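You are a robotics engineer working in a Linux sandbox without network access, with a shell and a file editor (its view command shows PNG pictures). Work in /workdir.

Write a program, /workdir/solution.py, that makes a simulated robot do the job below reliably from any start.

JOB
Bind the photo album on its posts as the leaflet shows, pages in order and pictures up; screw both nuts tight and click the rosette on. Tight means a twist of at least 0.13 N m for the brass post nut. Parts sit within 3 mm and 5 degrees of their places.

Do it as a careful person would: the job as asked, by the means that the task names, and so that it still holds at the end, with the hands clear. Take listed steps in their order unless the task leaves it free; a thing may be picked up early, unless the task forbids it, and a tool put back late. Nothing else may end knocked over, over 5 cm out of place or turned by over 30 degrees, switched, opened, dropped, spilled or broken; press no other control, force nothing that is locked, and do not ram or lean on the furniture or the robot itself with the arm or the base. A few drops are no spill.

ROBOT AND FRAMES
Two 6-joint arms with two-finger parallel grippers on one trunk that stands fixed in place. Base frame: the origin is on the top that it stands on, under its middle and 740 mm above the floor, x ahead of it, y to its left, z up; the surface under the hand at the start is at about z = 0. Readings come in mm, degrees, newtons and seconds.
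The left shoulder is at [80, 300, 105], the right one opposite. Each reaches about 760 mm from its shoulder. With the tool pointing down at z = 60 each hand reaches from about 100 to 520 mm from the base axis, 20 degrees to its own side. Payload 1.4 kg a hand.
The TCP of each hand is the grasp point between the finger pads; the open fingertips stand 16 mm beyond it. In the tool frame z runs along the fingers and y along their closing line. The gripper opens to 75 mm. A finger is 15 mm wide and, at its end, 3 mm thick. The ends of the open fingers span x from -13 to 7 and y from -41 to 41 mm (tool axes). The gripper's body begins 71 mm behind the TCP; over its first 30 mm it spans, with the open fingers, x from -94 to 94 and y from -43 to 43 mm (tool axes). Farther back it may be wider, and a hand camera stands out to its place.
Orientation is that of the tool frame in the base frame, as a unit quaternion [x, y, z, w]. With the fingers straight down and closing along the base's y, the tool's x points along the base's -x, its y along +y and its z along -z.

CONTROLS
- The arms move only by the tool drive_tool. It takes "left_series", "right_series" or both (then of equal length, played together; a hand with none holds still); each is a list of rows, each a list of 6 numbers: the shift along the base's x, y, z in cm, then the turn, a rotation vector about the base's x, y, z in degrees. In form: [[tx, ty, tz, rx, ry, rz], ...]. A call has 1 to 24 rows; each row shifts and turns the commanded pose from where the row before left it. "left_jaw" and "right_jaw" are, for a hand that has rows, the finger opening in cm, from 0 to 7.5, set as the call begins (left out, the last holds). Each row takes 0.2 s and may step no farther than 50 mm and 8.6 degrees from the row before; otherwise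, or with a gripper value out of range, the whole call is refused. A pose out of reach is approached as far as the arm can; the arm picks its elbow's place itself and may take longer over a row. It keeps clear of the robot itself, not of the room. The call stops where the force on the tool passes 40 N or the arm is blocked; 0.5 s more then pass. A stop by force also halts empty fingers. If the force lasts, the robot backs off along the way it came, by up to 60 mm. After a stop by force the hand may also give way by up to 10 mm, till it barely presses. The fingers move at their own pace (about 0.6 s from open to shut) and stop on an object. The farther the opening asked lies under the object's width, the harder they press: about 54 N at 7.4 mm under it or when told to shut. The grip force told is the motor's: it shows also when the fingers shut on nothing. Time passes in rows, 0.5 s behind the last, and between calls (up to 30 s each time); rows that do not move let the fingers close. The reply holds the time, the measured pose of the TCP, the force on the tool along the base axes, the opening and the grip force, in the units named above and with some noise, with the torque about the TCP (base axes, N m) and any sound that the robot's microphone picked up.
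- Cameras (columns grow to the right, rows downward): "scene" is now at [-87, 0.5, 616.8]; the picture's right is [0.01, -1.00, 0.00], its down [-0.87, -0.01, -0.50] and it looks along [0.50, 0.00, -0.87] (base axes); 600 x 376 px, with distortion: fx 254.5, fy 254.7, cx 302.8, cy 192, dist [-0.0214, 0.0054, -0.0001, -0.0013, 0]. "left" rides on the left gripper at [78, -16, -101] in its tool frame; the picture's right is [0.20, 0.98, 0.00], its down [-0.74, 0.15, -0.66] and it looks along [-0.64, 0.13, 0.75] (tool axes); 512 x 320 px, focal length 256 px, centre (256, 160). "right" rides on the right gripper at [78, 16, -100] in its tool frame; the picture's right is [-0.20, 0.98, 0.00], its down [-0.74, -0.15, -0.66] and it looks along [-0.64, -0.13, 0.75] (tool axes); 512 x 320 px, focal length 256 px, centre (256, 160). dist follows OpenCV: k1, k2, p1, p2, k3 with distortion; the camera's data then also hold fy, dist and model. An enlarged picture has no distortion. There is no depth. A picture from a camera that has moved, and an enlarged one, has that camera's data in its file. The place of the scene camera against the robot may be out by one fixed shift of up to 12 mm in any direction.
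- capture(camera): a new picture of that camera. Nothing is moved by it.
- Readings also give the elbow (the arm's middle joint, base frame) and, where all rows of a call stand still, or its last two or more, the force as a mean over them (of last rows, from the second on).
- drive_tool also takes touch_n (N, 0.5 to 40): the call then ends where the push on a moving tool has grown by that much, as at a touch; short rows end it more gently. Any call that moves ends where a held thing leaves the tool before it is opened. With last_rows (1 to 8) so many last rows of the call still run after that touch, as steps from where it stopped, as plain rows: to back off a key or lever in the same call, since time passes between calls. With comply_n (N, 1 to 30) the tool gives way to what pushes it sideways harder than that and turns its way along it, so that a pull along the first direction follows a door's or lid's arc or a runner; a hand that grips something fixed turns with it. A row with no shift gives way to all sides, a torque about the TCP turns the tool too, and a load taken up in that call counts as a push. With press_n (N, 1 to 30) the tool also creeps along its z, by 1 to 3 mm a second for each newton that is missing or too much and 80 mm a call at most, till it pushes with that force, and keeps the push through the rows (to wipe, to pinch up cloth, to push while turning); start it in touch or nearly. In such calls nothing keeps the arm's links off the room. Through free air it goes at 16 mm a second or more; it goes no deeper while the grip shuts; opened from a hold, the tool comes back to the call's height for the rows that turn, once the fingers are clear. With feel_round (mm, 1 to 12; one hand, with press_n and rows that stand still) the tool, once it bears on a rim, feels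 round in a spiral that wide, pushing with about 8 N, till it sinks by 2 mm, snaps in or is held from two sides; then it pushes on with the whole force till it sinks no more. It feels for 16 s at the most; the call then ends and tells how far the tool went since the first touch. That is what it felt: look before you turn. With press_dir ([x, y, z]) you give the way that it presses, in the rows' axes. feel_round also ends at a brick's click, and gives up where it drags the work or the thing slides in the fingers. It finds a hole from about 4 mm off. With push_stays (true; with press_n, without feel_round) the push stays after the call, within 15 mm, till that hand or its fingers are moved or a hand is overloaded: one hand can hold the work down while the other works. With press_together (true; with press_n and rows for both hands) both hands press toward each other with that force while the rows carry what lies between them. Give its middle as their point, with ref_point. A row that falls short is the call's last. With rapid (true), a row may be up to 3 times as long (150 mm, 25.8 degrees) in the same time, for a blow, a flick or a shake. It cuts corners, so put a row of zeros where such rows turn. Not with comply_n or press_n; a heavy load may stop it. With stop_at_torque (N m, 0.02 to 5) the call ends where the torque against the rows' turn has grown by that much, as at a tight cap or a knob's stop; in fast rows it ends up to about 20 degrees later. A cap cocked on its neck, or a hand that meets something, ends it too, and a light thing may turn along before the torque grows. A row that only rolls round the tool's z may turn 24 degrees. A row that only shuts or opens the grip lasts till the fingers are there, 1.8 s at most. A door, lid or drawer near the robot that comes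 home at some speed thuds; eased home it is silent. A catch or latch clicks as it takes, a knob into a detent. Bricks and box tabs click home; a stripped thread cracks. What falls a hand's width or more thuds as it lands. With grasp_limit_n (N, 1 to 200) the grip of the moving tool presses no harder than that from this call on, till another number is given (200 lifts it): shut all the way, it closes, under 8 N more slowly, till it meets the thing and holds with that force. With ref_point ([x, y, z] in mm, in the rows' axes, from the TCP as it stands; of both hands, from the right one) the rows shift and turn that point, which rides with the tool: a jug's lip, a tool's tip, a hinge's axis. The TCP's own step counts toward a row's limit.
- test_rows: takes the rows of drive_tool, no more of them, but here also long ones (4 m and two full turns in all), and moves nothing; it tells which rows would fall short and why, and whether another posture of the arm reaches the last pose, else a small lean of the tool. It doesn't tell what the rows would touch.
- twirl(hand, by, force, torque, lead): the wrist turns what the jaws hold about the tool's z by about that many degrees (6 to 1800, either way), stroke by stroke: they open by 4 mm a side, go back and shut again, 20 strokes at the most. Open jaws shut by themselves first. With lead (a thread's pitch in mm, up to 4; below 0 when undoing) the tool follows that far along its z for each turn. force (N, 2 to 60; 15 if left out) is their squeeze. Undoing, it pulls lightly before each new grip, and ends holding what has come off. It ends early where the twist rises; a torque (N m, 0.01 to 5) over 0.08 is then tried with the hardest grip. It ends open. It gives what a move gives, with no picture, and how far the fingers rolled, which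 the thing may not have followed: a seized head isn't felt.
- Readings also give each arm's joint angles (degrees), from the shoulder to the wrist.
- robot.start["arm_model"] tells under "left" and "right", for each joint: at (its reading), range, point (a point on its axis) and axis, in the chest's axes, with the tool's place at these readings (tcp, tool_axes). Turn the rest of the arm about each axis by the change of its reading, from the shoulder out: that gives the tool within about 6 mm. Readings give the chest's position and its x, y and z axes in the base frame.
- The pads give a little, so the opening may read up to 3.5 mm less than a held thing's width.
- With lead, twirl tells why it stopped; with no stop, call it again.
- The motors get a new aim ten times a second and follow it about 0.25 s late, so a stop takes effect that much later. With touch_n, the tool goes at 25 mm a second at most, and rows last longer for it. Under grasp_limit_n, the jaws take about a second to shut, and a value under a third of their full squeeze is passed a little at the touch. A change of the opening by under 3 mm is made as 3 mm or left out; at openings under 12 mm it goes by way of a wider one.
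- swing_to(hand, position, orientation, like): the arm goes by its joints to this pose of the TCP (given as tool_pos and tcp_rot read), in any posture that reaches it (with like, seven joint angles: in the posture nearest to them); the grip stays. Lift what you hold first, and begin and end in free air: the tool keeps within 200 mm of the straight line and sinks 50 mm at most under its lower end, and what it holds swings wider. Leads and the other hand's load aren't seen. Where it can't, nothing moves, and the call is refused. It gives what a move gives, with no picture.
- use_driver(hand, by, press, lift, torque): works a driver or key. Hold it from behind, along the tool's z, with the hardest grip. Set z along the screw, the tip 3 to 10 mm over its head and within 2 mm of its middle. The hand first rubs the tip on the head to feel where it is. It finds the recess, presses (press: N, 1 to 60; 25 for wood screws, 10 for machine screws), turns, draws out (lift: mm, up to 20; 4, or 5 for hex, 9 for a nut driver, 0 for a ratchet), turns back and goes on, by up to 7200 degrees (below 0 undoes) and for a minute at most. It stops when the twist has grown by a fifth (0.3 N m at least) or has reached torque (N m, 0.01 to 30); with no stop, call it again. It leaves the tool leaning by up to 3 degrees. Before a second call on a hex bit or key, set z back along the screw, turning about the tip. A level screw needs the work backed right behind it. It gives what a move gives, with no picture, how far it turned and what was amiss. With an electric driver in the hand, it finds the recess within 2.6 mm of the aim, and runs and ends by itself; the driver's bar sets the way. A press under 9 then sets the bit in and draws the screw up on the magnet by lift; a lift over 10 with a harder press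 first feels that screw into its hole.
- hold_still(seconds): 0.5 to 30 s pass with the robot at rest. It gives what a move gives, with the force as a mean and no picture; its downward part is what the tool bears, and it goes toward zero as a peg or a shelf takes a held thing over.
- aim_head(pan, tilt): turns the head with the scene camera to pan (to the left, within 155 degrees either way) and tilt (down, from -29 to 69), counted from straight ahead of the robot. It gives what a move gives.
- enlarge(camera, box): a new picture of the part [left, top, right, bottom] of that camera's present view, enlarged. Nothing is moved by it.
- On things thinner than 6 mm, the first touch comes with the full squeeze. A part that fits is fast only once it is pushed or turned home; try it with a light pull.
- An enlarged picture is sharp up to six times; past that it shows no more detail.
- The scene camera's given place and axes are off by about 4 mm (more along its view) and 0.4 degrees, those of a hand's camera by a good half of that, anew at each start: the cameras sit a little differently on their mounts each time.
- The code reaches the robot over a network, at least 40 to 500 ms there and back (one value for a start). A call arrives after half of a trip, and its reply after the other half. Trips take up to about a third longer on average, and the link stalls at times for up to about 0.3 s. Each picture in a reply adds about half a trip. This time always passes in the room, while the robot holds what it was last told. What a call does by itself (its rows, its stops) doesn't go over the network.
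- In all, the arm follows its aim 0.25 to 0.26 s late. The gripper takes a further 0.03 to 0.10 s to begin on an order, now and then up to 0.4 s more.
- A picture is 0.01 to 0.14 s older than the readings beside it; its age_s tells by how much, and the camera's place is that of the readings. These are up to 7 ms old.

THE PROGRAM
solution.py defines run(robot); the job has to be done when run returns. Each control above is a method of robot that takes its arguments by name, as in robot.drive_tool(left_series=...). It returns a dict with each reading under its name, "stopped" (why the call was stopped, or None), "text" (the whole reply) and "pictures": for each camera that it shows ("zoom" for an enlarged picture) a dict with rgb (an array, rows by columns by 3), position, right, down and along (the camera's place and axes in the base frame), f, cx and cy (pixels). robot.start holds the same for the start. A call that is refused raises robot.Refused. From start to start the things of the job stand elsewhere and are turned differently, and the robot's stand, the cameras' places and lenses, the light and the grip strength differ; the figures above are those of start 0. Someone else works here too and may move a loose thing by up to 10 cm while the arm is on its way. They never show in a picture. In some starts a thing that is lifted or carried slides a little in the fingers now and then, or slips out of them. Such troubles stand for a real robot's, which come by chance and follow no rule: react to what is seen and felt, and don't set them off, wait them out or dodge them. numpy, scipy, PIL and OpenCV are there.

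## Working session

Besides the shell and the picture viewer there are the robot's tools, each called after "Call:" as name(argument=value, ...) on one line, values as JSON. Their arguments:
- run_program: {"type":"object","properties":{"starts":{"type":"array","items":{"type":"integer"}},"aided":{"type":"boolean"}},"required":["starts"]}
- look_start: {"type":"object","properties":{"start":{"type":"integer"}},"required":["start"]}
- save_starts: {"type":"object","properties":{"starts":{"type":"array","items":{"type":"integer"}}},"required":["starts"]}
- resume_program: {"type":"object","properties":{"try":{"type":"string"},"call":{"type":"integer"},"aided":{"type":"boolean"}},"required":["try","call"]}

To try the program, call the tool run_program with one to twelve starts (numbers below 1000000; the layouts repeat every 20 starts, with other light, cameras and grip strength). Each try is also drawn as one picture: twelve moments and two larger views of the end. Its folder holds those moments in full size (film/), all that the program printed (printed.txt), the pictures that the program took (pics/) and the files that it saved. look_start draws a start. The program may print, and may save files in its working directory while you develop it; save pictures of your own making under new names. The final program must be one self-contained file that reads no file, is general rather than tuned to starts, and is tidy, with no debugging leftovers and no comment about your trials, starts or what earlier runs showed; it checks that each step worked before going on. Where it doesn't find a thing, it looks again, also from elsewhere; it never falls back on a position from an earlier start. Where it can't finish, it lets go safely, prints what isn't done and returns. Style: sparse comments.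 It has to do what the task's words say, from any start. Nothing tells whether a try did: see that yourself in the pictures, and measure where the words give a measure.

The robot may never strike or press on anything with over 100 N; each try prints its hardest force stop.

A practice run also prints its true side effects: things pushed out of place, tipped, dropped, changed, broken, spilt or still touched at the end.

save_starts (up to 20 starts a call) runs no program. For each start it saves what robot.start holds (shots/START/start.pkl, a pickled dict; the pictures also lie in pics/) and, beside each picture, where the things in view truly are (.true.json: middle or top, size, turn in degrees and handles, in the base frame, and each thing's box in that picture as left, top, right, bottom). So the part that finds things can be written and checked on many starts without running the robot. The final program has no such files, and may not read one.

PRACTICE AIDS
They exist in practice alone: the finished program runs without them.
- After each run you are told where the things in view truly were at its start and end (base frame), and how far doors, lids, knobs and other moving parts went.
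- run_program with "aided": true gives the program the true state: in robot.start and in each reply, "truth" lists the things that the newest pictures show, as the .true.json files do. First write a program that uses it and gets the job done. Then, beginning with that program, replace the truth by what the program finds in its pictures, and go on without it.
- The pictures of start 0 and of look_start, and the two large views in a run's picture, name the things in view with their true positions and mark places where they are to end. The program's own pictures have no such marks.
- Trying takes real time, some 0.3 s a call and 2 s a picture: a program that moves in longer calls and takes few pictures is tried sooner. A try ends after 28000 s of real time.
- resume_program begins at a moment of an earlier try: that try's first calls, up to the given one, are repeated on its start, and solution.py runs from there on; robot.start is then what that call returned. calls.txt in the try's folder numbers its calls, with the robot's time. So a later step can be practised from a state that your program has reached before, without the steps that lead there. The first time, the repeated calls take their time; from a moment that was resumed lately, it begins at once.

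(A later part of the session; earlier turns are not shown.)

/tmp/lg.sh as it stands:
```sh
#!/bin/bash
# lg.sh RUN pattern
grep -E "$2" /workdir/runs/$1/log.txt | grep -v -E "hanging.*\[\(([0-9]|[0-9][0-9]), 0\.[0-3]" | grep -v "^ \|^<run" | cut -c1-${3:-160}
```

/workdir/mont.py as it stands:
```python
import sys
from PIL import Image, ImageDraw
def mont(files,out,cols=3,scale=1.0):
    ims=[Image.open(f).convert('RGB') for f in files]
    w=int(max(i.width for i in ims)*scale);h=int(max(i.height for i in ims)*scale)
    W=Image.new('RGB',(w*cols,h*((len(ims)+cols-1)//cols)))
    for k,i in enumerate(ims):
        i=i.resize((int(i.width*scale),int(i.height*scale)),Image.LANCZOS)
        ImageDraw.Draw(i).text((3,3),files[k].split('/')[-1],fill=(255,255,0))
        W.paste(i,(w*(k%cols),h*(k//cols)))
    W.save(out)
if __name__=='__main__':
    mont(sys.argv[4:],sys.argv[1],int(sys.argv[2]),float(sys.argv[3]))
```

```bash
cd /workdir && cat src/2_vision.py
```

```text
# Colours as (log red/green, log blue/green), relative to the grey mat.
HUES = dict(blue=(-0.36, 0.37), yellow=(0.19, -0.78), pink=(0.6, 0.25), green=(-0.48, -0.43), orange=(0.54, -0.6),
            cover=(-0.5, 0.03), back=(-0.5, 0.03), spacer=(0.27, -0.39), posts=(0.26, -0.8), nut=(0.28, -0.95),
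            rosette=(1.05, 0.05))
RADIUS = dict(nut=10.4, rosette=13.8)
PAGES = ('blue', 'yellow', 'pink', 'green', 'orange')
PHOTO = ((-25, 9), (-67, 67))
LABELS = [((-18, 0), (22, 66)), ((-18, 0), (-66, -22))]


def half_width(kind):
    return 8.0 if kind == 'spacer' else 28.0


def thickness(kind):
    return dict(spacer=4.0, cover=4.0, back=5.0, nut=14.0, rosette=12.0).get(kind, 3.0)


def holes(kind):
    return POSTS - [20.0 * (kind == 'spacer'), 0]


def shapes(kind):
    """Convex pieces whose outlines show in a picture: the 'body', an 'inlay' of other colour, or a 'hole'."""
    if kind == 'posts':
        tip = [(2.4, POST_TOP - 10), (2.4, POST_TOP - 1.5), (1.4, POST_TOP)]
        return [('tip', lathe(tip, at, 16)) for at in POSTS]
    if kind == 'nut':
        return [('body', lathe([(10.25, 5), (10.25, 13.2), (9.5, 14)])), ('body', lathe([(6, 0), (6, 5)])), ('hole', lathe([(2.7, 14)], n=16))]
    if kind == 'rosette':
        return [('body', lathe([(14.1, 2), (14.1, 9), (11, 12)], n=12))]
    w, t = half_width(kind), thickness(kind)
    out = [('body', block((-w, w), (-75, 75), (0, t)))]
    if kind != 'back':
        out += [('hole', lathe([(3.1, t)], at, 24)) for at in holes(kind)]
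    if kind in PAGES:
        out.append(('inlay', block(*PHOTO, (t, t + 4))))
    if kind == 'cover':
        out += [('inlay', block(*label, (t,))) for label in LABELS]
    return out


def chroma(rgb):
    log = np.log(np.maximum(rgb, 0) + 6)
    return np.stack([log[..., 0] - log[..., 1], log[..., 2] - log[..., 1]], -1)


def likeness(colours, hue, pale=1.0):
    """0 to 1: how well chroma values fit a hue, with more room in saturation than in tint."""
    size = np.linalg.norm(hue)
    along = colours @ hue / size ** 2
    across = colours @ np.array([-hue[1], hue[0]]) / size / (0.05 + 0.2 * size)
    return np.clip((along / pale - 0.35) / 0.35, 0, 1) * np.clip((2.1 - along) / 0.5, 0, 1) * np.exp(-0.5 * across ** 2)


class Thing:
    def __init__(self, kind, T):
        self.kind, self.T = kind, T
        self.shapes = shapes(kind) if kind in HUES else []
        self.views, self.astray = [], False

    @property
    def p(self):
        return self.T[:3, 3]

    def points(self):
        return carry(self.T, np.vstack([points for _, points in self.shapes]))


class View:
    """A picture. Its camera is a Thing that several views may share."""

    def __init__(self, picture, camera, cast):
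        self.rgb = picture['rgb'].astype(np.float32)
        self.f, self.centre = picture['f'], np.array([picture['cx'], picture['cy']], float)
        self.camera, self.cast = camera, cast
        self.size = np.array(self.rgb.shape[1::-1])
        self.clear = np.ones(self.rgb.shape[:2], np.float32)

    def project(self, points):
        q = (points - self.camera.p) @ self.camera.T[:3, :3]
        return q[..., :2] / np.maximum(q[..., 2:], 1) * self.f + self.centre - 0.5, q[..., 2]

    def on_plane(self, uv, z):
        ray = self.camera.T[:3, :3] @ np.r_[(np.asarray(uv) + 0.5 - self.centre) / self.f, 1]
        return self.camera.p + ray * (z - self.camera.p[2]) / min(ray[2], -1e-3)

    def sample(self, image, uv):
        grid = uv.reshape(len(uv), -1, 2).astype(np.float32)
        return cv2.remap(image, grid, None, cv2.INTER_LINEAR).reshape(uv.shape[:-1] + image.shape[2:])

    def sees(self, points):
        uv, depth = self.project(np.atleast_2d(points))
        return (self.sample(self.clear, uv) > 0.99) & (depth > 15)

    def hide(self, points, margin=3):
        uv, depth = self.project(points)
        if depth.max() > 10:
            hull = cv2.convexHull(np.clip(uv, -8000, 8000).round().astype(np.int32))
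            cv2.fillConvexPoly(self.clear, hull, 0)
            cv2.polylines(self.clear, [hull], True, 0, 2 * margin)

    def colours(self, rgb):
        return chroma(rgb) - self.cast

    def backdrop(self, kind, centre):
        """How pale a round part may be taken to be, given what surrounds it; its sides mirror that."""
        uv = self.project(centre + carry(pose(R=self.camera.T[:3, :3]), lathe([(RADIUS[kind] + 8, 0)])))[0]
        hue = np.array(HUES[kind])
        along = self.colours(self.sample(self.rgb, uv)) @ hue / (hue @ hue)
        return 0.42 + 1.8 * np.clip(np.percentile(along, 75), 0, 0.3)

    def plan(self, xs, ys, z):
        """The picture laid flat on a level plane (rows along x, columns along y), and where it is valid."""
        uv, depth = self.project(np.stack([*np.meshgrid(xs, ys, indexing='ij'), np.full((len(xs), len(ys)), z)], -1))
        return self.sample(self.rgb, uv), self.sample(self.clear, uv) * (depth > 15)

    def outline(self, points, step):
        """Points along the outline of a convex piece, their outward normals in the picture, and their segments."""
        uv, depth = self.project(points)
        if depth.min() < 5 or (uv.max(0) < 0).any() or (uv.min(0) > self.size).any():
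            return None
        a = cv2.convexHull(uv.astype(np.float32), returnPoints=False)[:, 0]
        b = np.roll(a, -1)
        length = np.linalg.norm(uv[b] - uv[a], axis=1) + 1e-9
        ends = np.cumsum(length)
        step = np.clip(ends[-1] / 20, 1.0, step)
        s = np.arange(step / 2, ends[-1], max(step, ends[-1] / 600))
        k = np.searchsorted(ends, s)
        t = 1 - (ends[k] - s) / length[k]
        if len(points) <= 8:
            straight = np.minimum(t, 1 - t) * length[k] > 2
            k, t = k[straight], t[straight]
        a, b = a[k], b[k]
        t = t * depth[a] / (t * depth[a] + (1 - t) * depth[b])
        normal = unit(uv[b] - uv[a]) @ np.array([[0, -1], [1, 0]])
        normal *= np.sign(((uv[a] - uv.mean(0)) * normal).sum(1))[:, None]
        return points[a] + (points[b] - points[a]) * t[:, None], normal, a, b


class Edges:
    """Where the outlines of one thing are found in one view."""

    def __init__(self, view, thing, reach):
        self.view, self.thing = view, thing
        hue, rows, self.tried, self.holes = np.array(HUES[thing.kind]), [np.zeros((0, 8))], 0, []
        self.pales = (0.42, 1.1) if thing.kind in RADIUS else (1.0,) if thing.kind == 'posts' else (self.sheen(hue),)
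        for role, local in thing.shapes:
            points = carry(thing.T, local)
            found = view.outline(points, 4.0)
            if found is None or (role in ('hole', 'inlay') and (view.camera.p - thing.p) @ thing.T[:3, 2] < 0):
                continue
            X, normal, a, b = found
            low = np.maximum(local[a, 2], local[b, 2]) < local[:, 2].min() + 0.01
            low &= np.ptp(local[:, 2]) > 0
            keep = view.sees(X) & ~(low & (role == 'tip')) if len(X) else np.zeros(0, bool)
            if keep.sum() < 4:
                continue
            X, normal, low = X[keep], normal[keep] * (1 if role in ('body', 'tip') else -1), low[keep]
            uv, depth = view.project(X)
            span = min(reach, 3.0) if role == 'hole' else reach
            offset, good = self.search(uv, normal, np.clip(span * view.f / np.median(depth), 2, 40), hue, role)
            weight = np.where(low, 0.3, 1.0) * dict(tip=2.0, hole=1.5).get(role, 1.0)
            rows.append(np.c_[carry(inv(thing.T), X), uv + normal * offset[:, None], normal, weight][good])
            self.tried += len(X)
            if role == 'hole':
                self.holes.append(good.mean())
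        rows = np.vstack(rows)
        self.local, self.uv, self.normal, self.weight = rows[:, :3], rows[:, 3:5], rows[:, 5:7], rows[:, 7]

    def sheen(self, hue):
        """How much of its saturation a flat part's top keeps; seen at a slant it pales."""
        w = half_width(self.thing.kind)
        X = carry(self.thing.T, block((w - 12, w - 8, w - 4), np.linspace(-70, 70, 15), (thickness(self.thing.kind),)))
        X = X[self.view.sees(X)]
        if len(X) < 6:
            return 1.0
        colours = self.view.colours(self.view.sample(self.view.rgb, self.view.project(X)[0]))
        return float(np.clip(np.percentile(colours @ hue, 35) / (hue @ hue), 0.3, 1))

    def search(self, uv, normal, span, hue, role):
        view = self.view
        s = np.arange(-np.ceil(span) - 3, np.ceil(span) + 3.1, 0.5)
        tangent = normal[:, ::-1] * [1, -1]
        grid = (uv[:, None, None] + normal[:, None, None] * s[:, None, None]
                + tangent[:, None, None] * np.array([-1.0, 0, 1])[:, None])
        rgb, clear = view.sample(view.rgb, grid).mean(2), view.sample(view.clear, grid).min(2) > 0.99
        like = np.mean([likeness(view.colours(rgb), hue, pale) for pale in self.pales], 0)
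        if role == 'hole':
            light = np.log(rgb.sum(2) + 18)
            like = like * np.exp(-0.5 * ((light - np.median(light[:, :4])) / 0.14) ** 2)
        inner, outer = (rgb[:, 1:-11] + rgb[:, 3:-9]) / 2, (rgb[:, 9:-3] + rgb[:, 11:-1]) / 2
        step = (like[:, 1:-11] + like[:, 3:-9] - like[:, 9:-3] - like[:, 11:-1]) / 2 * (clear[:, 1:-11] & clear[:, 11:-1])
        change, s = rgb[:, 5:-7] - rgb[:, 7:-5], s[6:-6]
        slope = np.maximum((change * unit(inner - outer)).sum(2), 0)
        best = (np.maximum(step, 0) ** 2 * np.sqrt(slope) * np.exp(-0.5 * (s / span) ** 2)).argmax(1)
        each = np.arange(len(uv))
        slope = np.maximum((change * unit(inner - outer)[each, best][:, None]).sum(2), 0) ** 2
        offset = s[best]
        for _ in range(2):
            w = slope * np.exp(-0.5 * (s - offset[:, None]) ** 2 / 1.2 ** 2) + 1e-12
            offset = (w * s).sum(1) / w.sum(1)
        return offset, (step[each, best] > 0.35) & (np.abs(offset - s[best]) < 2)

    def misfit(self):
        """Distances in pixels, their slopes against a shift of the points, the points, and pixels per mm."""
        view = self.view
        X = carry(self.thing.T, self.local)
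        uv, depth = view.project(X)
        flat = (uv + 0.5 - view.centre) / view.f
        slope = np.c_[self.normal, -(self.normal * flat).sum(1)] @ view.camera.T[:3, :3].T * (view.f / depth)[:, None]
        return ((uv - self.uv) * self.normal).sum(1), slope, X, view.f / depth

    def hits(self):
        r, _, _, scale = self.misfit()
        return int((np.abs(r) < np.maximum(1.0, 0.6 * scale)).sum())


class Fit:
    """Moves the free things (cameras or parts, each with a prior covariance) till the outlines match the views."""

    def __init__(self, views, things, free, reaches=(4, 2, 1, 1)):
        self.slot = {thing: slice(6 * i, 6 * i + 6) for i, thing in enumerate(free)}
        first = {thing: thing.T.copy() for thing in free}
        for reach in reaches:
            self.edges = [Edges(view, thing, reach) for view in views for thing in things]
            for _ in range(4):
                H, g = np.zeros((6 * len(free),) * 2), np.zeros(6 * len(free))
                for thing, k in self.slot.items():
                    H[k, k] = np.linalg.inv(free[thing])
                    g[k] = H[k, k] @ between(first[thing], thing.T)
                for edges in self.edges:
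                    if len(edges.uv) < 4:
                        continue
                    r, slope, X, scale = edges.misfit()
                    J = np.zeros((len(r), len(g)))
                    for thing, sign in ((edges.thing, 1), (edges.view.camera, -1)):
                        if thing in self.slot:
                            J[:, self.slot[thing]] = sign * np.c_[slope, np.cross(X - thing.p, slope)]
                    soft = np.maximum(0.5, 0.25 * reach * scale)
                    w = edges.weight / (1 + (r / soft) ** 2) / (1 + soft ** 2) * 0.8
                    H += J.T @ (J * w[:, None])
                    g += J.T @ (w * r)
                d = -np.linalg.solve(H, g) if free else g
                for thing, k in self.slot.items():
                    thing.T = nudge(thing.T, d[k])
        self.cov = np.linalg.inv(H) if free else H
        DBG.fit(self, views, things)  #dbg

    def covariance(self, thing):
        return self.cov[self.slot[thing], self.slot[thing]]

    def count(self, thing=None, view=None):
        """How many outline points were found where they belong, and which share that is of those in sight."""
        chosen = [e for e in self.edges if thing in (None, e.thing) and view in (None, e.view)]
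        hits = sum(e.hits() for e in chosen)
        return hits, hits / max(1, sum(e.tried for e in chosen))

    def holds(self, thing=None, view=None, hits=30, share=0.5):
        n, part = self.count(thing, view)
        return n >= hits and part >= share


def stencil(kind, yaw, mm):
    """Weights that add up a flat part's colour where it belongs and take it off around it and on its inlays."""
    k = np.arange(-86, 86.1, mm)
    x, y = np.moveaxis(np.stack(np.meshgrid(k, k, indexing='ij'), -1) @ spin(z=yaw)[:2, :2], -1, 0)
    w = half_width(kind)
    body = (np.abs(x) < w) & (np.abs(y) < 75)
    rim = (np.abs(x) < w + 9) & (np.abs(y) < 84) & ~((np.abs(x) < w + 3) & (np.abs(y) < 78))
    inlay = np.zeros_like(body)
    for xs, ys in [PHOTO] if kind in PAGES else LABELS if kind == 'cover' else []:
        inlay |= (x > xs[0]) & (x < xs[1]) & (y > ys[0]) & (y < ys[1])
    body &= ~inlay
    return (body / body.sum() - rim / rim.sum() - 0.7 * inlay / max(1, inlay.sum())).astype(np.float32)


def spot_flat(view, kind, xs, ys, z, most, mm=2.0):
    """Rough poses of flat parts of one kind within a region, best first."""
    xs, ys = np.arange(xs[0] - 90, xs[1] + 90, mm), np.arange(ys[0] - 90, ys[1] + 90, mm)
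    rgb, clear = view.plan(xs, ys, z + thickness(kind))
    like = (likeness(view.colours(rgb), np.array(HUES[kind])) * clear).astype(np.float32)
    yaws = np.arange(-84, 96, 6) if kind in ('spacer', 'back') else np.arange(-174, 186, 6)
    best, which = np.full(like.shape, -1.0, np.float32), np.zeros(like.shape)
    for yaw in yaws:
        score = cv2.filter2D(like, -1, stencil(kind, yaw, mm), borderType=cv2.BORDER_CONSTANT)
        which[score > best] = yaw
        best = np.maximum(best, score)
    edge = int(88 / mm)
    best[:edge], best[-edge:], best[:, :edge], best[:, -edge:] = -1, -1, -1, -1
    X, Y = np.meshgrid(xs, ys, indexing='ij')
    found = []
    while len(found) < most and best.max() > 0.2:
        i = np.unravel_index(best.argmax(), best.shape)
        T = shift(X[i], Y[i], z) @ spin(z=which[i])
        found.append(Thing(kind, T))
        local = np.abs(np.stack([X - X[i], Y - Y[i]], -1) @ T[:2, :2])
        best[(local[..., 0] < 1.6 * half_width(kind)) & (local[..., 1] < 100)] = -1
    return found


def spot_round(view, kind, xs, ys, z=14.0):
    """Rough middles of the nuts or rosettes within a region, best first."""
    xs, ys, r = np.arange(xs[0] - 20, xs[1] + 20.0), np.arange(ys[0] - 20, ys[1] + 20.0), RADIUS[kind]
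    rgb, clear = view.plan(xs, ys, z)
    like = likeness(view.colours(cv2.GaussianBlur(rgb, (0, 0), 1)), np.array(HUES[kind]), 1.1 if kind == 'nut' else 0.85) * clear
    out = np.hypot(*np.mgrid[-25:26, -25:26])
    disc, ring = out < r - 1, (out > r + 6) & (out < r + 10)
    score = cv2.filter2D(like.astype(np.float32), -1, disc / disc.sum() - 1.5 * ring / ring.sum(), borderType=cv2.BORDER_CONSTANT)
    found = []
    while score.max() > 0.4 and len(found) < 8:
        i, j = np.unravel_index(score.argmax(), score.shape)
        found.append(np.array([xs[i], ys[j], z]))
        cv2.circle(score, (int(j), int(i)), int(1.8 * r), 0, -1)
    return found


def middle(thing):
    return carry(thing.T, (0, 0, 9.5 if thing.kind == 'nut' else 6))


def round_part(kind, centre, axis):
    side = unit(np.cross(axis, (0.01, 1, 0.02)))
    thing = Thing(kind, pose(R=np.c_[side, np.cross(axis, side), axis]))
    thing.T = shift(*(centre - middle(thing))) @ thing.T
    return thing


class Patch:
    """The bit of a view round a nut or rosette, at 3 pixels a mm, to try silhouettes on."""

    def __init__(self, view, kind, centre):
        self.view = view
        self.uv, depth = view.project(centre)
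        self.scale = 3 * depth / view.f
        grid = self.uv + np.stack(np.mgrid[-90:91, -90:91][::-1], -1) / self.scale
        self.rgb = view.sample(cv2.GaussianBlur(view.rgb, (0, 0), 0.6), grid)
        self.clear = view.sample(view.clear, grid)
        self.like = ((likeness(view.colours(self.rgb), np.array(HUES[kind]), view.backdrop(kind, centre)) - 0.5) * self.clear).astype(np.float32)

    def pixels(self, points):
        return (self.view.project(points)[0] - self.uv) * self.scale + 90

    def match(self, thing, play):
        """Area in square mm that speaks for a pose, when its silhouette may shift by some mm; and that shift."""
        mask, n = np.zeros((181, 181), np.float32), int(3 * play)
        for _, points in thing.shapes:
            cv2.fillConvexPoly(mask, cv2.convexHull((16 * self.pixels(carry(thing.T, points))).astype(np.int32)), 1, shift=4)
        score = cv2.matchTemplate(self.like, mask[n:181 - n, n:181 - n], cv2.TM_CCORR)
        return score.max() / 9, (np.array(cv2.minMaxLoc(score)[3]) - n) / 3

    def shows_top(self, thing):
        """Above 0 if the face seen is the top: a nut's is plain round a sharp hole, the rosette's has no hole."""
        light = np.log(self.rgb.sum(2) + 18)
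        picture = cv2.GaussianBlur(np.dstack([light, chroma(self.rgb)[..., 1]]), (0, 0), 1.3)
        edge = np.sqrt(sum((g ** 2).sum(2) for g in np.gradient(picture, axis=(0, 1))))
        offset = 3 * self.match(thing, 3)[1]

        def mean(image, radii):
            ring = carry(thing.T, lathe([(r, thickness(thing.kind)) for r in radii]))
            return self.view.sample(image.astype(np.float32), offset + self.pixels(ring)).mean()

        if thing.kind == 'rosette':
            return 5 * (mean(light, (0.5, 1, 1.5)) - mean(light, (5, 6))) + 1.5
        face = mean(edge, (5, 6, 7, 8))
        return np.log(mean(edge, (2.2, 2.6, 3)) / face * 0.015 / face)


def axis_of(patches, kind, centre, leans):
    """The axis of a round part that explains its silhouettes: upright or at one of the leans, either way round."""
    def score(axis):
        return sum(patch.match(round_part(kind, centre, axis), 8)[0] for patch in patches)

    def leaning(angle, azimuth):
        return (spin(z=azimuth) @ spin(y=angle))[:3, 2]

    angle, azimuth = max(((a, b) for a in leans for b in range(0, 360, 15)), key=lambda k: score(leaning(*k)))
    play = (-6, 0, 6) if len(leans) > 3 else (0,)
    axis = max((leaning(angle + a, azimuth + b) for a in play for b in range(-9, 10, 3)), key=score)
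    DBG.log('   axis', axis, score(axis), score(UP))  #dbg
    if max(score(UP), score(-UP)) > score(axis) - (0.02 if len(leans) > 3 else 0.04) * abs(score(axis)) / len(patches) ** 0.7:
        axis = UP
    evidence = (score(axis) - score(-axis)) / 4 / len(patches) * (kind == 'nut')
    for patch in patches:
        facing = unit(patch.view.camera.p - centre) @ axis
        if abs(facing) > 0.6:
            evidence += np.sign(facing) * np.clip(patch.shows_top(round_part(kind, centre, np.sign(facing) * axis)), -2, 2) / len(patches)
    DBG.log('   evidence', evidence)  #dbg
    return axis if evidence >= 0 else -axis


def read_round(kind, views, centre, leans):
    """The pose of a nut or rosette, its axis from all the views and its place from the last; None if it isn't one."""
    for _ in range(2):
        patches = [Patch(view, kind, centre) for view in views]
        thing = round_part(kind, centre, axis_of(patches, kind, centre, leans))
        thing.T = max((thing.T @ spin(z=a) for a in range(0, 30, 3)), key=lambda T: patches[-1].match(Thing(kind, T), 8)[0])
        fit = Fit(views[-1:], [thing], {thing: spread(5, 0.1)}, (5, 2.5, 1.2, 1))
        centre = middle(thing)
    area = patches[-1].match(thing, 2)[0]
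    DBG.log('   round', kind, centre, thing.T[:3, 2], fit.count(), area)  #dbg
    return thing if fit.holds(hits=10, share=0.3) and area > 0.55 * RADIUS[kind] ** 2 else None


def swing_camera(view, things, degrees):
    """Coarse search for the turn of a camera that lays the things' colours on their models."""
    colours = view.colours(cv2.GaussianBlur(view.rgb, (0, 0), 1))
    a = np.radians(np.arange(-degrees, degrees + 0.1, 0.7))
    turns = view.camera.T[:3, :3] @ Rotation.from_rotvec(block(a, a, a[::3])).as_matrix()
    score = np.zeros(len(turns))
    for thing in things:
        if thing.kind in LEAFLET + ['back']:
            like = (likeness(colours, np.array(HUES[thing.kind])) * view.clear).astype(np.float32)
            like, w, ys = cv2.GaussianBlur(like, (0, 0), 1.5), half_width(thing.kind), np.linspace(-70, 70, 8)
            for xs, along, weight in (((3 - w, w - 4), ys, 1), ((-w - 7, w + 7), ys, -0.8), ((0,), (-71, 71), 2), ((0,), (-83, 83), -2)):
                q = np.einsum('nj,kji->kni', carry(thing.T, block(xs, along, (3,))) - view.camera.p, turns)
                score += weight * view.sample(like, q[..., :2] / np.maximum(q[..., 2:], 1) * view.f + view.centre).sum(1)
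    view.camera.T = pose(view.camera.p, turns[score.argmax()])


def picture_pose(picture):
    axes = np.array([picture['right'], picture['down'], picture['along']]).T
    return pose(picture['position'], Rotation.from_matrix(axes).as_matrix())


def frame(T, f, centre, size, points, most=6.0):
    """The box to enlarge so that it holds the points."""
    q = carry(inv(T), points)
    uv = q[:, :2] / np.maximum(q[:, 2:], 10) * f + centre
    low, high = np.clip(uv.min(0), 0, size), np.clip(uv.max(0), 0, size)
    half = size / 2 * np.clip(((high - low) / size).max(), 1 / most, 0.9)
    middle = np.clip((low + high) / 2, half, size - half)
    return [int(round(v)) for v in (*(middle - half), *(middle + half))]


class Head:
    """The scene camera. Once aimed it stays put, so one corrected pose serves for all its pictures."""

    def __init__(self, robot):
        self.robot, self.cast = robot, np.zeros(2)

    def aim(self, pan, tilt):
        self.robot.aim_head(pan=pan, tilt=tilt)
        self.robot.hold_still(seconds=0.5)
        picture = self.robot.capture(camera='scene')['pictures']['scene']
        self.camera = Thing('camera', picture_pose(picture))
        self.lens = picture['f'], np.array([picture['cx'], picture['cy']]), np.array(picture['rgb'].shape[1::-1])

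    def look(self, points):
        box = frame(self.camera.T, *self.lens, points)
        return View(self.robot.enlarge(camera='scene', box=box)['pictures']['zoom'], self.camera, self.cast)


def colour_cast(view, xs, ys):
    """Chroma of the grey mat, taken as the commonest nearly neutral colour in a region."""
    rgb, clear = view.plan(np.arange(*xs, 4.0), np.arange(*ys, 4.0), MAT)
    rgb = rgb[(clear > 0.99) & (rgb.mean(-1) > 60) & (rgb.max(-1) < 245)]
    colours, cast = chroma(rgb), np.zeros(2)
    for width in (0.15, 0.1, 0.06):
        near = np.linalg.norm(colours - cast, axis=1) < width
        if near.sum() > 50:
            cast = np.median(colours[near], axis=0)
    return cast
```

```bash
cd /workdir && python3 mont.py /tmp/m.png 2 1.0 runs/041_start41/pics/010_zoom.png runs/041_start41/pics/011_zoom.png runs/041_start41/pics/012_zoom.png runs/041_start41/pics/023_zoom.png
```

```text
(no output)
```

View /tmp/m.png

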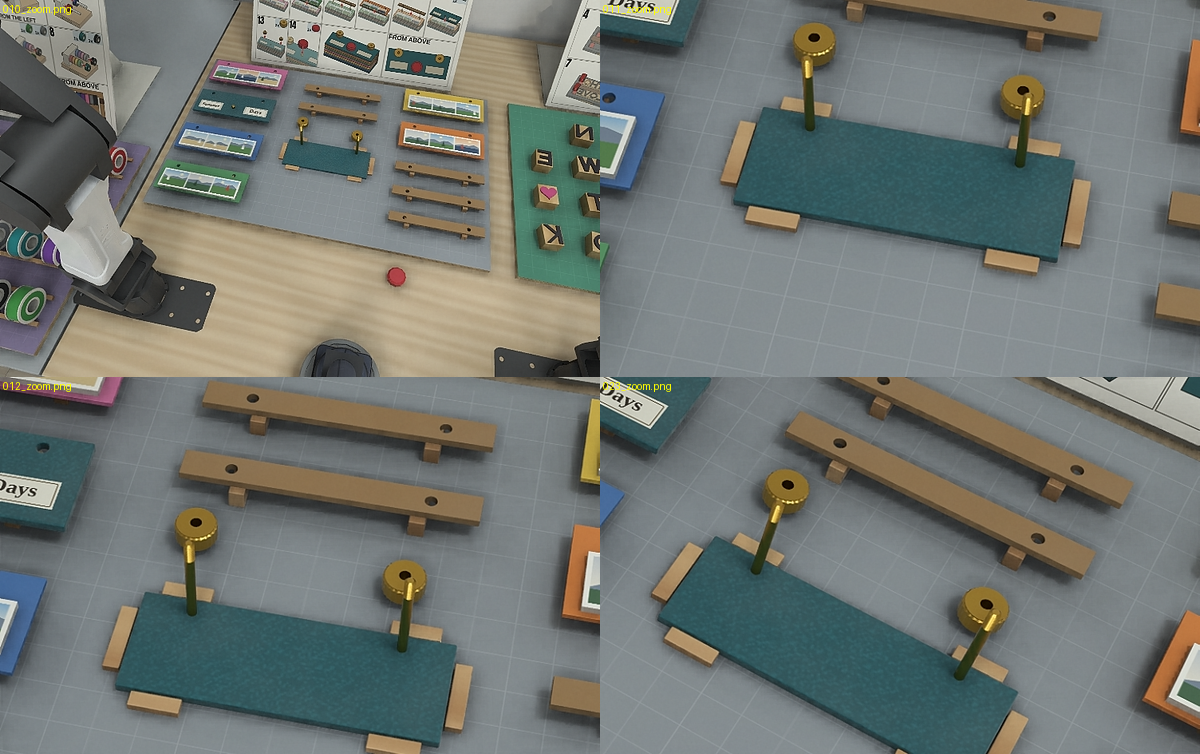

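```bash
cd /workdir && /tmp/lg.sh 041_start50 "miss \[|Trouble|While|short|grips|SAVED|posts \[" 170 | grep -v "cam " | sed -n '1,400p' | awk '/SAVED/{c++} c>=12' | head -110
```

```text
[467 381s 510r] SAVED 467
[467 381s 510r] grips green left -7.38 [-0.   -1.75 12.5 ] -90.0 0.0 75
[482 399s 526r] posts [352.26 280.47   9.  ] -0.41 [(28, 0.97), (27, 0.84)] top [-0.32  0.13 22.64  0.08 -0.41 -0.32] [(175, 0.93), (129, 0.76)]
[485 402s 528r] miss [-1.44  1.2  15.37 -1.74  1.2  16.05] 1.96 [ 1.  -0.4 -0.5] sent 15.71 floor -22.87 
[488 403s 530r] miss [-1.12  1.04  5.77 -1.45  1.04  6.55] 0.72 [ 2.8 -1.   0.5] sent 6.16 floor -23.13 
[491 405s 532r] miss [ 0.03  1.22  3.34 -0.56  1.22  3.16] 0.13 [ 2.4 -0.1 -0.6] sent 3.25 floor -22.99 
[494 406s 534r] miss [-0.13  0.6   3.24 -0.54  0.6   3.07] 0.11 [-0.8  0.1  0.1] sent 2.5 floor -22.74 
[497 408s 538r] miss [-0.48  0.17 -2.92 -0.75  0.17 -3.01] 0.17 [-1.2  1.   1.9] sent -2.97 floor -22.6 
[500 410s 541r] miss [ 0.18  0.08 -8.59  0.31  0.08 -8.77] 0.24 [-0.1 -0.1  0.9] sent -8.68 floor -22.5 
[503 412s 545r] miss [ -0.79  -0.5  -17.4   -0.47  -0.5  -17.48] 0.1 [0.1 0.6 0.8] sent -17.44 floor -22.78 
[506 413s 549r] miss [ -0.76  -0.5  -22.31  -0.46  -0.5  -22.37] 0.21 [-0.1  0.6  0.9] sent -22.34 floor -22.66 
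[512 423s 556r] SAVED 512
[512 423s 556r] grips spacer left -8.4 [-0.    1.75 12.5 ] 90.0 0.0 36.0
[530 445s 584r] posts [352.31 280.5    9.  ] -0.44 [(28, 0.97), (26, 0.79)] top [-0.   -0.38 26.6  -0.08 -0.06 -0.47] [(345, 0.91), (314, 0.86)]
[533 447s 589r] miss [-1.63 -0.76 15.08 -0.53 -0.77 15.  ] 0.44 [-0.6  0.7 -0.3] sent 15.04 floor -16.69 
[536 449s 592r] miss [ 0.22 -0.01  6.57  0.48 -0.01  6.95] 0.37 [-2.8  0.6 -0.2] sent 6.76 floor -16.97 
[539 451s 595r] miss [-0.32  0.08  1.86 -0.54  0.07  2.19] 0.29 [1.9 0.6 0.7] sent 2.03 floor -17.01 
[542 453s 601r] miss [ 0.32  0.   -3.56  0.12  0.   -3.39] 0.35 [0.  0.3 1.4] sent -3.48 floor -16.81 
[545 454s 606r] miss [-0.26  0.97 -9.   -0.48  0.97 -9.1 ] 0.25 [ 2.2 -1.4  1.6] sent -9.05 floor -17.0 
[548 456s 613r] miss [ -0.07   1.21 -11.69  -0.24   1.21 -11.95] 0.71 [ 0.3 -0.8 13.4] sent -17.0 floor -16.21 CAUGHT
[551 458s 620r] miss [ 0.96  0.79 -8.64  0.64  0.79 -8.5 ] 0.4 [-2.3  0.7 -0.9] sent -7.82 floor -16.77 
[554 459s 624r] miss [ 0.89  0.49 -8.53  0.62  0.49 -8.4 ] 0.57 [-0.1  0.2 -0.6] sent -7.82 floor -16.64 
[557 461s 627r] miss [-0.44  0.42 -8.82 -0.51  0.42 -8.88] 0.33 [3.1 0.1 0.1] sent -7.82 floor -17.05 
[560 462s 633r] miss [ -0.25   0.64 -16.12  -0.05   0.64 -16.56] 0.87 [0.6 0.6 0.4] sent -16.34 floor -17.21 
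[565 467s 637r] SAVED 565
[565 467s 637r] grips orange left -7.43 [-0.    1.75 12.5 ] 90.0 0.0 75
[582 490s 659r] posts [352.3 280.6   9. ] -0.26 [(28, 0.97), (31, 0.97)] top [-0.61 -0.15 29.78 -0.03  0.22 -0.25] [(167, 0.87), (160, 0.9)]
[585 493s 661r] miss [-2.52 -1.41 16.1  -0.73 -1.43 15.79] 0.89 [-2.3  0.2 -0.6] sent 15.94 floor -14.0 
[588 495s 664r] miss [ 0.84 -1.08  6.74  1.14 -1.09  6.14] 0.35 [1.2 0.  1.5] sent 6.44 floor -14.0 
[591 496s 666r] miss [-0.68  0.24  1.57 -1.04  0.24  1.47] 0.1 [1.8 0.1 0.2] sent 1.52 floor -14.0 
[594 498s 668r] miss [0.52 0.05 2.67 0.15 0.05 2.49] 0.19 [-0.7 -0.2 -0.4] sent 2.5 floor -14.0 
[597 500s 672r] miss [-0.4   0.54 -2.1  -0.7   0.54 -2.04] 0.09 [ 0.8 -0.1  1.1] sent -2.07 floor -14.0 
[600 501s 675r] miss [-0.1   0.45 -6.38 -0.49  0.44 -6.26] 0.09 [-0.5 -0.2  0.7] sent -6.32 floor -14.0 
Trouble with the orange part: the orange part does not go on the posts.
[615 515s 738r] SAVED 615
[622 522s 745r] posts [352.59 280.72   9.  ] -0.23 [(29, 1.0), (32, 0.97)] top [-0.98 -0.46 30.16 -0.06  0.39 -0.19] [(174, 0.91), (159, 0.9)]
[625 524s 748r] miss [-3.78  2.54 16.35 -3.12  2.54 16.37] 0.82 [-1.9  0.8 -0.6] sent 16.36 floor -14.0 
[628 526s 750r] miss [ 1.12 -0.49  6.23  1.   -0.49  6.04] 0.31 [0.4 1.5 0.6] sent 6.13 floor -14.0 
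[631 528s 752r] miss [-0.31 -0.22  1.48 -0.75 -0.22  1.26] 0.26 [2.5 0.1 1.3] sent 1.37 floor -14.0 
[634 529s 754r] miss [ 0.1  -0.32 -2.49 -0.26 -0.33 -2.83] 0.27 [0.5 0.4 1.1] sent -2.66 floor -14.0 
[637 531s 756r] miss [-0.66 -0.22 -8.27 -0.89 -0.22 -8.3 ] 0.03 [-1.7  0.6  0. ] sent -8.29 floor -14.0 
Trouble with the orange part: the orange part does not go on the posts.
[650 541s 766r]    reply left None {'left hand out of reach, approached as far as the arm can': 'row 6 (row 6: the arm would meet the other arm; short by 28.0 mm and 0.0 
[650 541s 766r] short left 44.26 0.36 [-4.3  2.3 -1.9]
[651 542s 767r]    reply left None {'left hand out of reach, approached as far as the arm can': 'row 1 (row 1: the arm would meet the other arm; short by 11.0 mm and 0.0 
[651 542s 767r] short left 43.98 0.36 [-3.7  2.  -1.2]
[652 542s 768r]    reply left None {'left hand out of reach, approached as far as the arm can': 'row 1 (row 1: the arm would meet the other arm; short by 11.0 mm and 0.0 
[652 542s 768r] short left 43.98 0.36 [-3.2  2.2 -1.8]
While clearing the left hand: the left arm does not get where it should.
[655 548s 773r] SAVED 655
[662 556s 783r] posts [352.44 280.56   9.  ] -0.17 [(28, 0.97), (30, 0.91)] top [-0.58 -0.23 29.84 -0.07  0.42 -0.25] [(174, 0.91), (162, 0.91)]
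[665 558s 786r] miss [-3.03 -1.83 16.5  -1.65 -1.84 16.32] 0.77 [-2.7  0.3 -1.3] sent 16.41 floor -14.0 
[668 560s 788r] miss [ 1.95 -0.09  6.02  1.74 -0.09  6.05] 0.07 [ 2.5 -0.7  0.3] sent 6.04 floor -14.0 
[671 562s 790r] miss [-0.16  0.41  1.37 -0.47  0.41  1.44] 0.24 [ 3.2 -0.6  0.6] sent 1.4 floor -14.0 
[674 563s 792r] miss [ 0.19  0.7  -2.37 -0.2   0.7  -2.41] 0.1 [1.5 0.7 0.5] sent -2.39 floor -14.0 
[677 565s 794r] miss [ 0.67  0.75 -7.64  0.33  0.75 -7.78] 0.32 [ 0.3 -0.6  1.7] sent -7.71 floor -14.0 
[680 567s 799r] miss [ -0.55   0.99 -12.37  -0.51   0.99 -11.67] 0.53 [ 0.1 -1.1  2.8] sent -12.02 floor -14.0 
Trouble with the orange part: the orange part does not go on the posts.
[695 580s 862r] SAVED 695
[702 587s 871r] posts [352.53 280.86   9.  ] -0.13 [(29, 1.0), (24, 0.73)] top [-0.61 -0.19 29.77 -0.05  0.42 -0.17] [(171, 0.9), (160, 0.9)]
[705 590s 874r] miss [-1.95 -3.69 15.61 -0.75 -3.69 15.03] 0.94 [-1.9  0.1 -0.8] sent 15.32 floor -14.0 
[708 592s 876r] miss [-0.51 -0.93  5.83 -0.26 -0.94  5.11] 0.42 [ 1.9 -1.5  1.1] sent 5.47 floor -14.0 
[711 593s 878r] miss [ 0.01  0.62  3.26 -0.35  0.62  2.98] 0.22 [ 0.2 -0.3  0.8] sent 2.5 floor -14.0 
[714 595s 882r] miss [-0.11  0.88 -2.71 -0.41  0.88 -2.83] 0.12 [0.  0.4 0.9] sent -2.77 floor -14.0 
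[717 597s 886r] miss [ 0.08  0.83 -8.03 -0.26  0.83 -8.16] 0.16 [0.5 0.3 0.6] sent -8.09 floor -14.0 
[720 598s 891r] miss [ -0.4    1.03 -11.54  -0.76   1.03 -11.6 ] 0.04 [-0.6 -0.4  6.9] sent -11.57 floor -14.0 
[723 600s 897r] miss [ -0.26   1.03 -11.57  -0.61   1.03 -11.62] 0.31 [-0.5 -0.7 11.4] sent -14.0 floor -14.0 
[726 601s 903r] miss [ -0.07   1.09 -11.64  -0.3    1.09 -11.77] 0.18 [-3.8 -1.  13.2] sent -14.0 floor -14.0 
[729 603s 910r] miss [ -0.02   0.96 -11.49  -0.31   0.96 -11.52] 0.03 [-3.4 -0.4 10.8] sent -14.0 floor -14.0 
[732 604s 916r] miss [  0.09   0.99 -11.49  -0.16   0.98 -11.56] 0.06 [-2.8  0.4 10.1] sent -14.0 floor -14.0 
[735 606s 923r] miss [  0.21   1.   -11.46   0.09   1.   -11.56] 0.36 [-2.2  0.1  8.8] sent -14.0 floor -14.0 
[738 607s 933r] miss [  0.28   0.91 -11.36   0.13   0.91 -11.41] 0.14 [-0.4  0.3 10.6] sent -14.0 floor -14.0 CAUGHT
[741 609s 944r] miss [ -0.01  -0.55 -11.18   0.28  -0.55 -11.37] 0.15 [ 0.4 -0.5 -1.8] sent -7.38 floor -14.0 
[744 610s 954r] miss [  0.45  -0.73 -10.56   0.74  -0.73 -10.85] 0.17 [-1.   0.5 -1.7] sent -7.38 floor -14.0 
[747 612s 961r] miss [  0.41  -0.74 -10.34   0.73  -0.75 -10.69] 0.2 [ 0.8  0.3 -1.9] sent -7.38 floor -14.0 
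[750 613s 970r] miss [  0.4   -0.83 -10.22   0.65  -0.83 -10.51] 0.17 [ 1.2  0.4 -0.8] sent -7.38 floor -14.0 
[753 615s 981r] miss [ -0.19  -0.53 -11.32   0.05  -0.53 -11.46] 0.57 [ 0.6 -0.6 11.4] sent -14.0 floor -14.0 CAUGHT
[756 617s 989r] miss [  0.05  -0.54 -10.1   -0.14  -0.54 -10.01] 0.06 [-2.2  1.2 -1.1] sent -7.39 floor -14.0 
[759 618s 991r] miss [  0.15  -0.49 -10.09  -0.    -0.49 -10.09] 0.02 [-1.1  0.6 -0.8] sent -7.39 floor -14.0 
[762 620s 997r] miss [  0.12  -0.21 -14.42   0.07  -0.25 -11.4 ] 1.73 [ 0.1 -1.2  4. ] sent -12.91 floor -14.0 
[765 621s 1008r] miss [  0.03   0.22 -16.27   0.03   0.1  -11.26] 2.87 [-1.5 -2.4  2.4] sent -12.91 floor -14.0 
Trouble with the orange part: the orange part does not go on the posts.
[778 631s 1073r]    reply left None {'left hand out of reach, approached as far as the arm can': 'row 6 (row 6: the arm would meet the other arm; short by 27.0 mm and 0.0
[778 631s 1073r] short left 40.2 1.64 [-3.4  3.  -2.5]
[779 632s 1074r]    reply left None {'left hand out of reach, approached as far as the arm can': 'row 1 (row 1: the arm would meet the other arm; short by 10.0 mm and 0.0
[779 632s 1074r] short left 40.29 1.73 [-3.7  1.3 -1.9]
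[780 633s 1075r]    reply left None {'left hand out of reach, approached as far as the arm can': 'row 1 (row 1: the arm would meet the other arm; short by 10.0 mm and 0.0
[780 633s 1075r] short left 40.31 1.73 [-3.2  2.2 -0.5]
While clearing the left hand: the left arm does not get where it should.
[783 638s 1080r] SAVED 783
[790 646s 1088r] posts [353.25 280.98   9.  ] -0.04 [(27, 0.93), (31, 0.94)] top [-0.59 -0.13 29.71 -0.07  0.51 -0.3 ] [(162, 0.85), (162, 0.91)]
[793 649s 1091r] miss [-1.51  1.56 16.19 -0.23  1.55 16.51] 0.89 [-2.   1.4 -0.4] sent 16.35 floor -14.0 
[796 650s 1093r] miss [0.35 1.31 5.89 0.89 1.31 5.87] 0.15 [0.7 0.1 0.4] sent 5.88 floor -14.0 
[799 652s 1095r] miss [ 0.02  1.21  2.03 -0.81  1.21  1.82] 0.3 [ 1.2 -0.1 -0.1] sent 1.92 floor -14.0 
[802 654s 1098r] miss [ 0.68 -1.08  2.06  0.33 -1.08  1.84] 0.32 [-1.9  1.3 -0.6] sent 2.5 floor -14.0 
[805 655s 1099r] miss [ 1.28 -1.22  2.89  0.97 -1.22  2.78] 0.09 [-2.5  0.2 -1.4] sent 3.05 floor -14.0 
[808 656s 1101r] miss [ 1.22 -1.17  2.83  1.   -1.17  2.72] 0.1 [ 0.5 -1.2 -0.1] sent 2.71 floor -14.0 
[811 658s 1103r] miss [-0.76 -0.7   1.55 -0.48 -0.7   1.51] 0.27 [-0.1 -1.  -0.8] sent 2.44 floor -14.0 
[814 660s 1109r] miss [-1.96  0.08 -0.74 -1.67  0.08 -0.97] 0.14 [ 1.2 -1.7 10.8] sent -4.0 floor -14.0 CAUGHT
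[817 662s 1114r] miss [0.49 0.19 1.88 0.6  0.19 1.64] 0.17 [-2.1 -0.7 -1.2] sent 3.15 floor -14.0 
[820 663s 1118r] miss [-0.95  0.84 -4.06 -0.91  0.84 -4.18] 0.07 [0.6 0.9 0.9] sent -4.12 floor -14.0 
[823 665s 1124r] miss [ -0.9    0.95 -12.78  -0.84   0.95 -11.82] 0.55 [ 0.4 -0.8  3.3] sent -12.3 floor -14.0 
[826 666s 1132r] miss [ -0.85   1.03 -15.56  -0.76   0.96 -11.75] 2.18 [-1.1 -1.2  5. ] sent -14.0 floor -14.0 
Trouble with the orange part: the orange part does not go on the posts.
[841 680s 1187r] SAVED 841
[848 687s 1196r] posts [353.32 281.03   9.  ] -0.11 [(28, 0.97), (29, 0.88)] top [-0.36 -0.4  29.92 -0.02  0.29 -0.32] [(173, 0.91), (161, 0.9)]
[851 690s 1200r] miss [-2.92 -1.67 18.22 -1.38 -1.68 17.76] 0.48 [-0.1  0.1  0.6] sent 17.99 floor -14.0 
[854 691s 1202r] miss [-1.02 -0.63  5.89 -1.36 -0.63  5.73] 0.63 [-0.2  0.4  0.6] sent 5.81 floor -14.0 
[857 693s 1204r] miss [-0.52 -0.59  1.09 -0.89 -0.59  0.79] 0.28 [ 0.8 -0.8  0.7] sent 0.94 floor -14.0 
[860 694s 1206r] miss [-0.9  -0.32  1.5  -0.81 -0.32  1.19] 0.2 [ 1.7 -0.1  0. ] sent 2.5 floor -14.0 
```

```bash
cd /workdir && grep -E "^\[(59[7-9]|60[0-9]|61[0-2]) " runs/041_start50/log.txt | grep -E "track|miss" | cut -c1-220; ls runs/041_start50/pics | grep -E "^(60[0-9]|61[0-9])_.*png" | tr '\n' ' '; cat /tmp/pics.py
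```

```text
[597 500s 672r]    track [ 0.24  0.91  0.24 -0.02 -0.08  0.19] [(104, 0.55), (253, 0.93)] sd [0.12 0.19 0.16 0.06 0.19 0.08]
[597 500s 672r] miss [-0.4   0.54 -2.1  -0.7   0.54 -2.04] 0.09 [ 0.8 -0.1  1.1] sent -2.07 floor -14.0 
[600 501s 675r]    track [-0.07 -0.59  0.16 -0.06  0.1  -0.03] [(109, 0.57), (238, 0.89)] sd [0.13 0.2  0.18 0.08 0.2  0.09]
[600 501s 675r] miss [-0.1   0.45 -6.38 -0.49  0.44 -6.26] 0.09 [-0.5 -0.2  0.7] sent -6.32 floor -14.0 
[603 503s 681r]    track [-0.01  0.37 -0.46 -0.03 -0.18 -0.04] [(70, 0.38), (228, 0.89)] sd [0.13 0.2  0.19 0.08 0.23 0.08]
[606 504s 695r]    track [-0.07  0.36 -0.43 -0.03 -0.21 -0.04] [(63, 0.34), (229, 0.89)] sd [0.13 0.2  0.19 0.08 0.24 0.09]
[609 506s 710r]    track [-0.    0.34 -0.41 -0.02 -0.21 -0.03] [(62, 0.33), (226, 0.88)] sd [0.13 0.2  0.19 0.08 0.24 0.09]
601_zoom.png 602_zoom.png 606_zoom.png 607_zoom.png 611_left.png 613_left.png import pickle,sys,cv2,os
run=sys.argv[1]; c=pickle.load(open(f'/workdir/runs/{run}/rec.pkl','rb'))
out=[]
for n in map(int,sys.argv[2:]):
    for k,p in (c[n][2].get('pictures') or {}).items():
        f=f'/tmp/p_{n}.png'; cv2.imwrite(f,cv2.imdecode(p['rgb'],1)[...,::-1]); out.append(f)
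os.system(f'python3 /workdir/mont.py /tmp/m.png {min(3,len(out))} 1.0 '+' '.join(out))
```

```bash
cd /workdir && rm -f /tmp/ov/*; timeout 500 python3 replay.py 041_start50 604 from=041_start50:565 >/dev/null 2>&1; ls /tmp/ov | tail -5; cat replay.py | head -60
```

```text
0597.png
0599.png
0600.png
0602.png
0603.png
"""replay.py RUNDIR [upto] [old] [from=STATE_RUNDIR:N]"""
import sys,pickle,os,shutil
run=sys.argv[1];d=f'/workdir/runs/{run}'
src=open(d+'/solution.py' if 'old' in sys.argv else '/workdir/solution.py').read()
G={'__name__':'sol'};exec(compile(src,'solution.py','exec'),G)
old=pickle.load(open(d+'/rec.pkl','rb'))
nums=[int(a) for a in sys.argv[2:] if a.isdigit()]
fr=[a[5:] for a in sys.argv if a.startswith('from=')]
if fr:
    r,_,n=fr[0].rpartition(':');G['RESUME']=(f'/workdir/runs/{r or run}',int(n))
elif 'old' not in sys.argv: G['RESUME']=None
shutil.rmtree('/tmp/ov',ignore_errors=True);os.makedirs('/tmp/ov')
G['DBG'].draw='/tmp/ov'
class R:
    class Refused(Exception):pass
    def __getattr__(s,n): raise SystemExit('end of record')
G['_run'](G['Recorder'](R(),old,min([len(old)-1]+nums)))
```

```bash
cd /workdir && python3 mont.py /tmp/m.png 2 1.0 /tmp/ov/0596.png /tmp/ov/0597.png /tmp/ov/0602.png /tmp/ov/0603.png; ls /tmp/ov | tr '\n' ' '
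```

```text
0569.png 0571.png 0579.png 0580.png 0581.png 0582.png 0584.png 0585.png 0587.png 0588.png 0590.png 0591.png 0593.png 0594.png 0596.png 0597.png 0599.png 0600.png 0602.png 0603.png 
```

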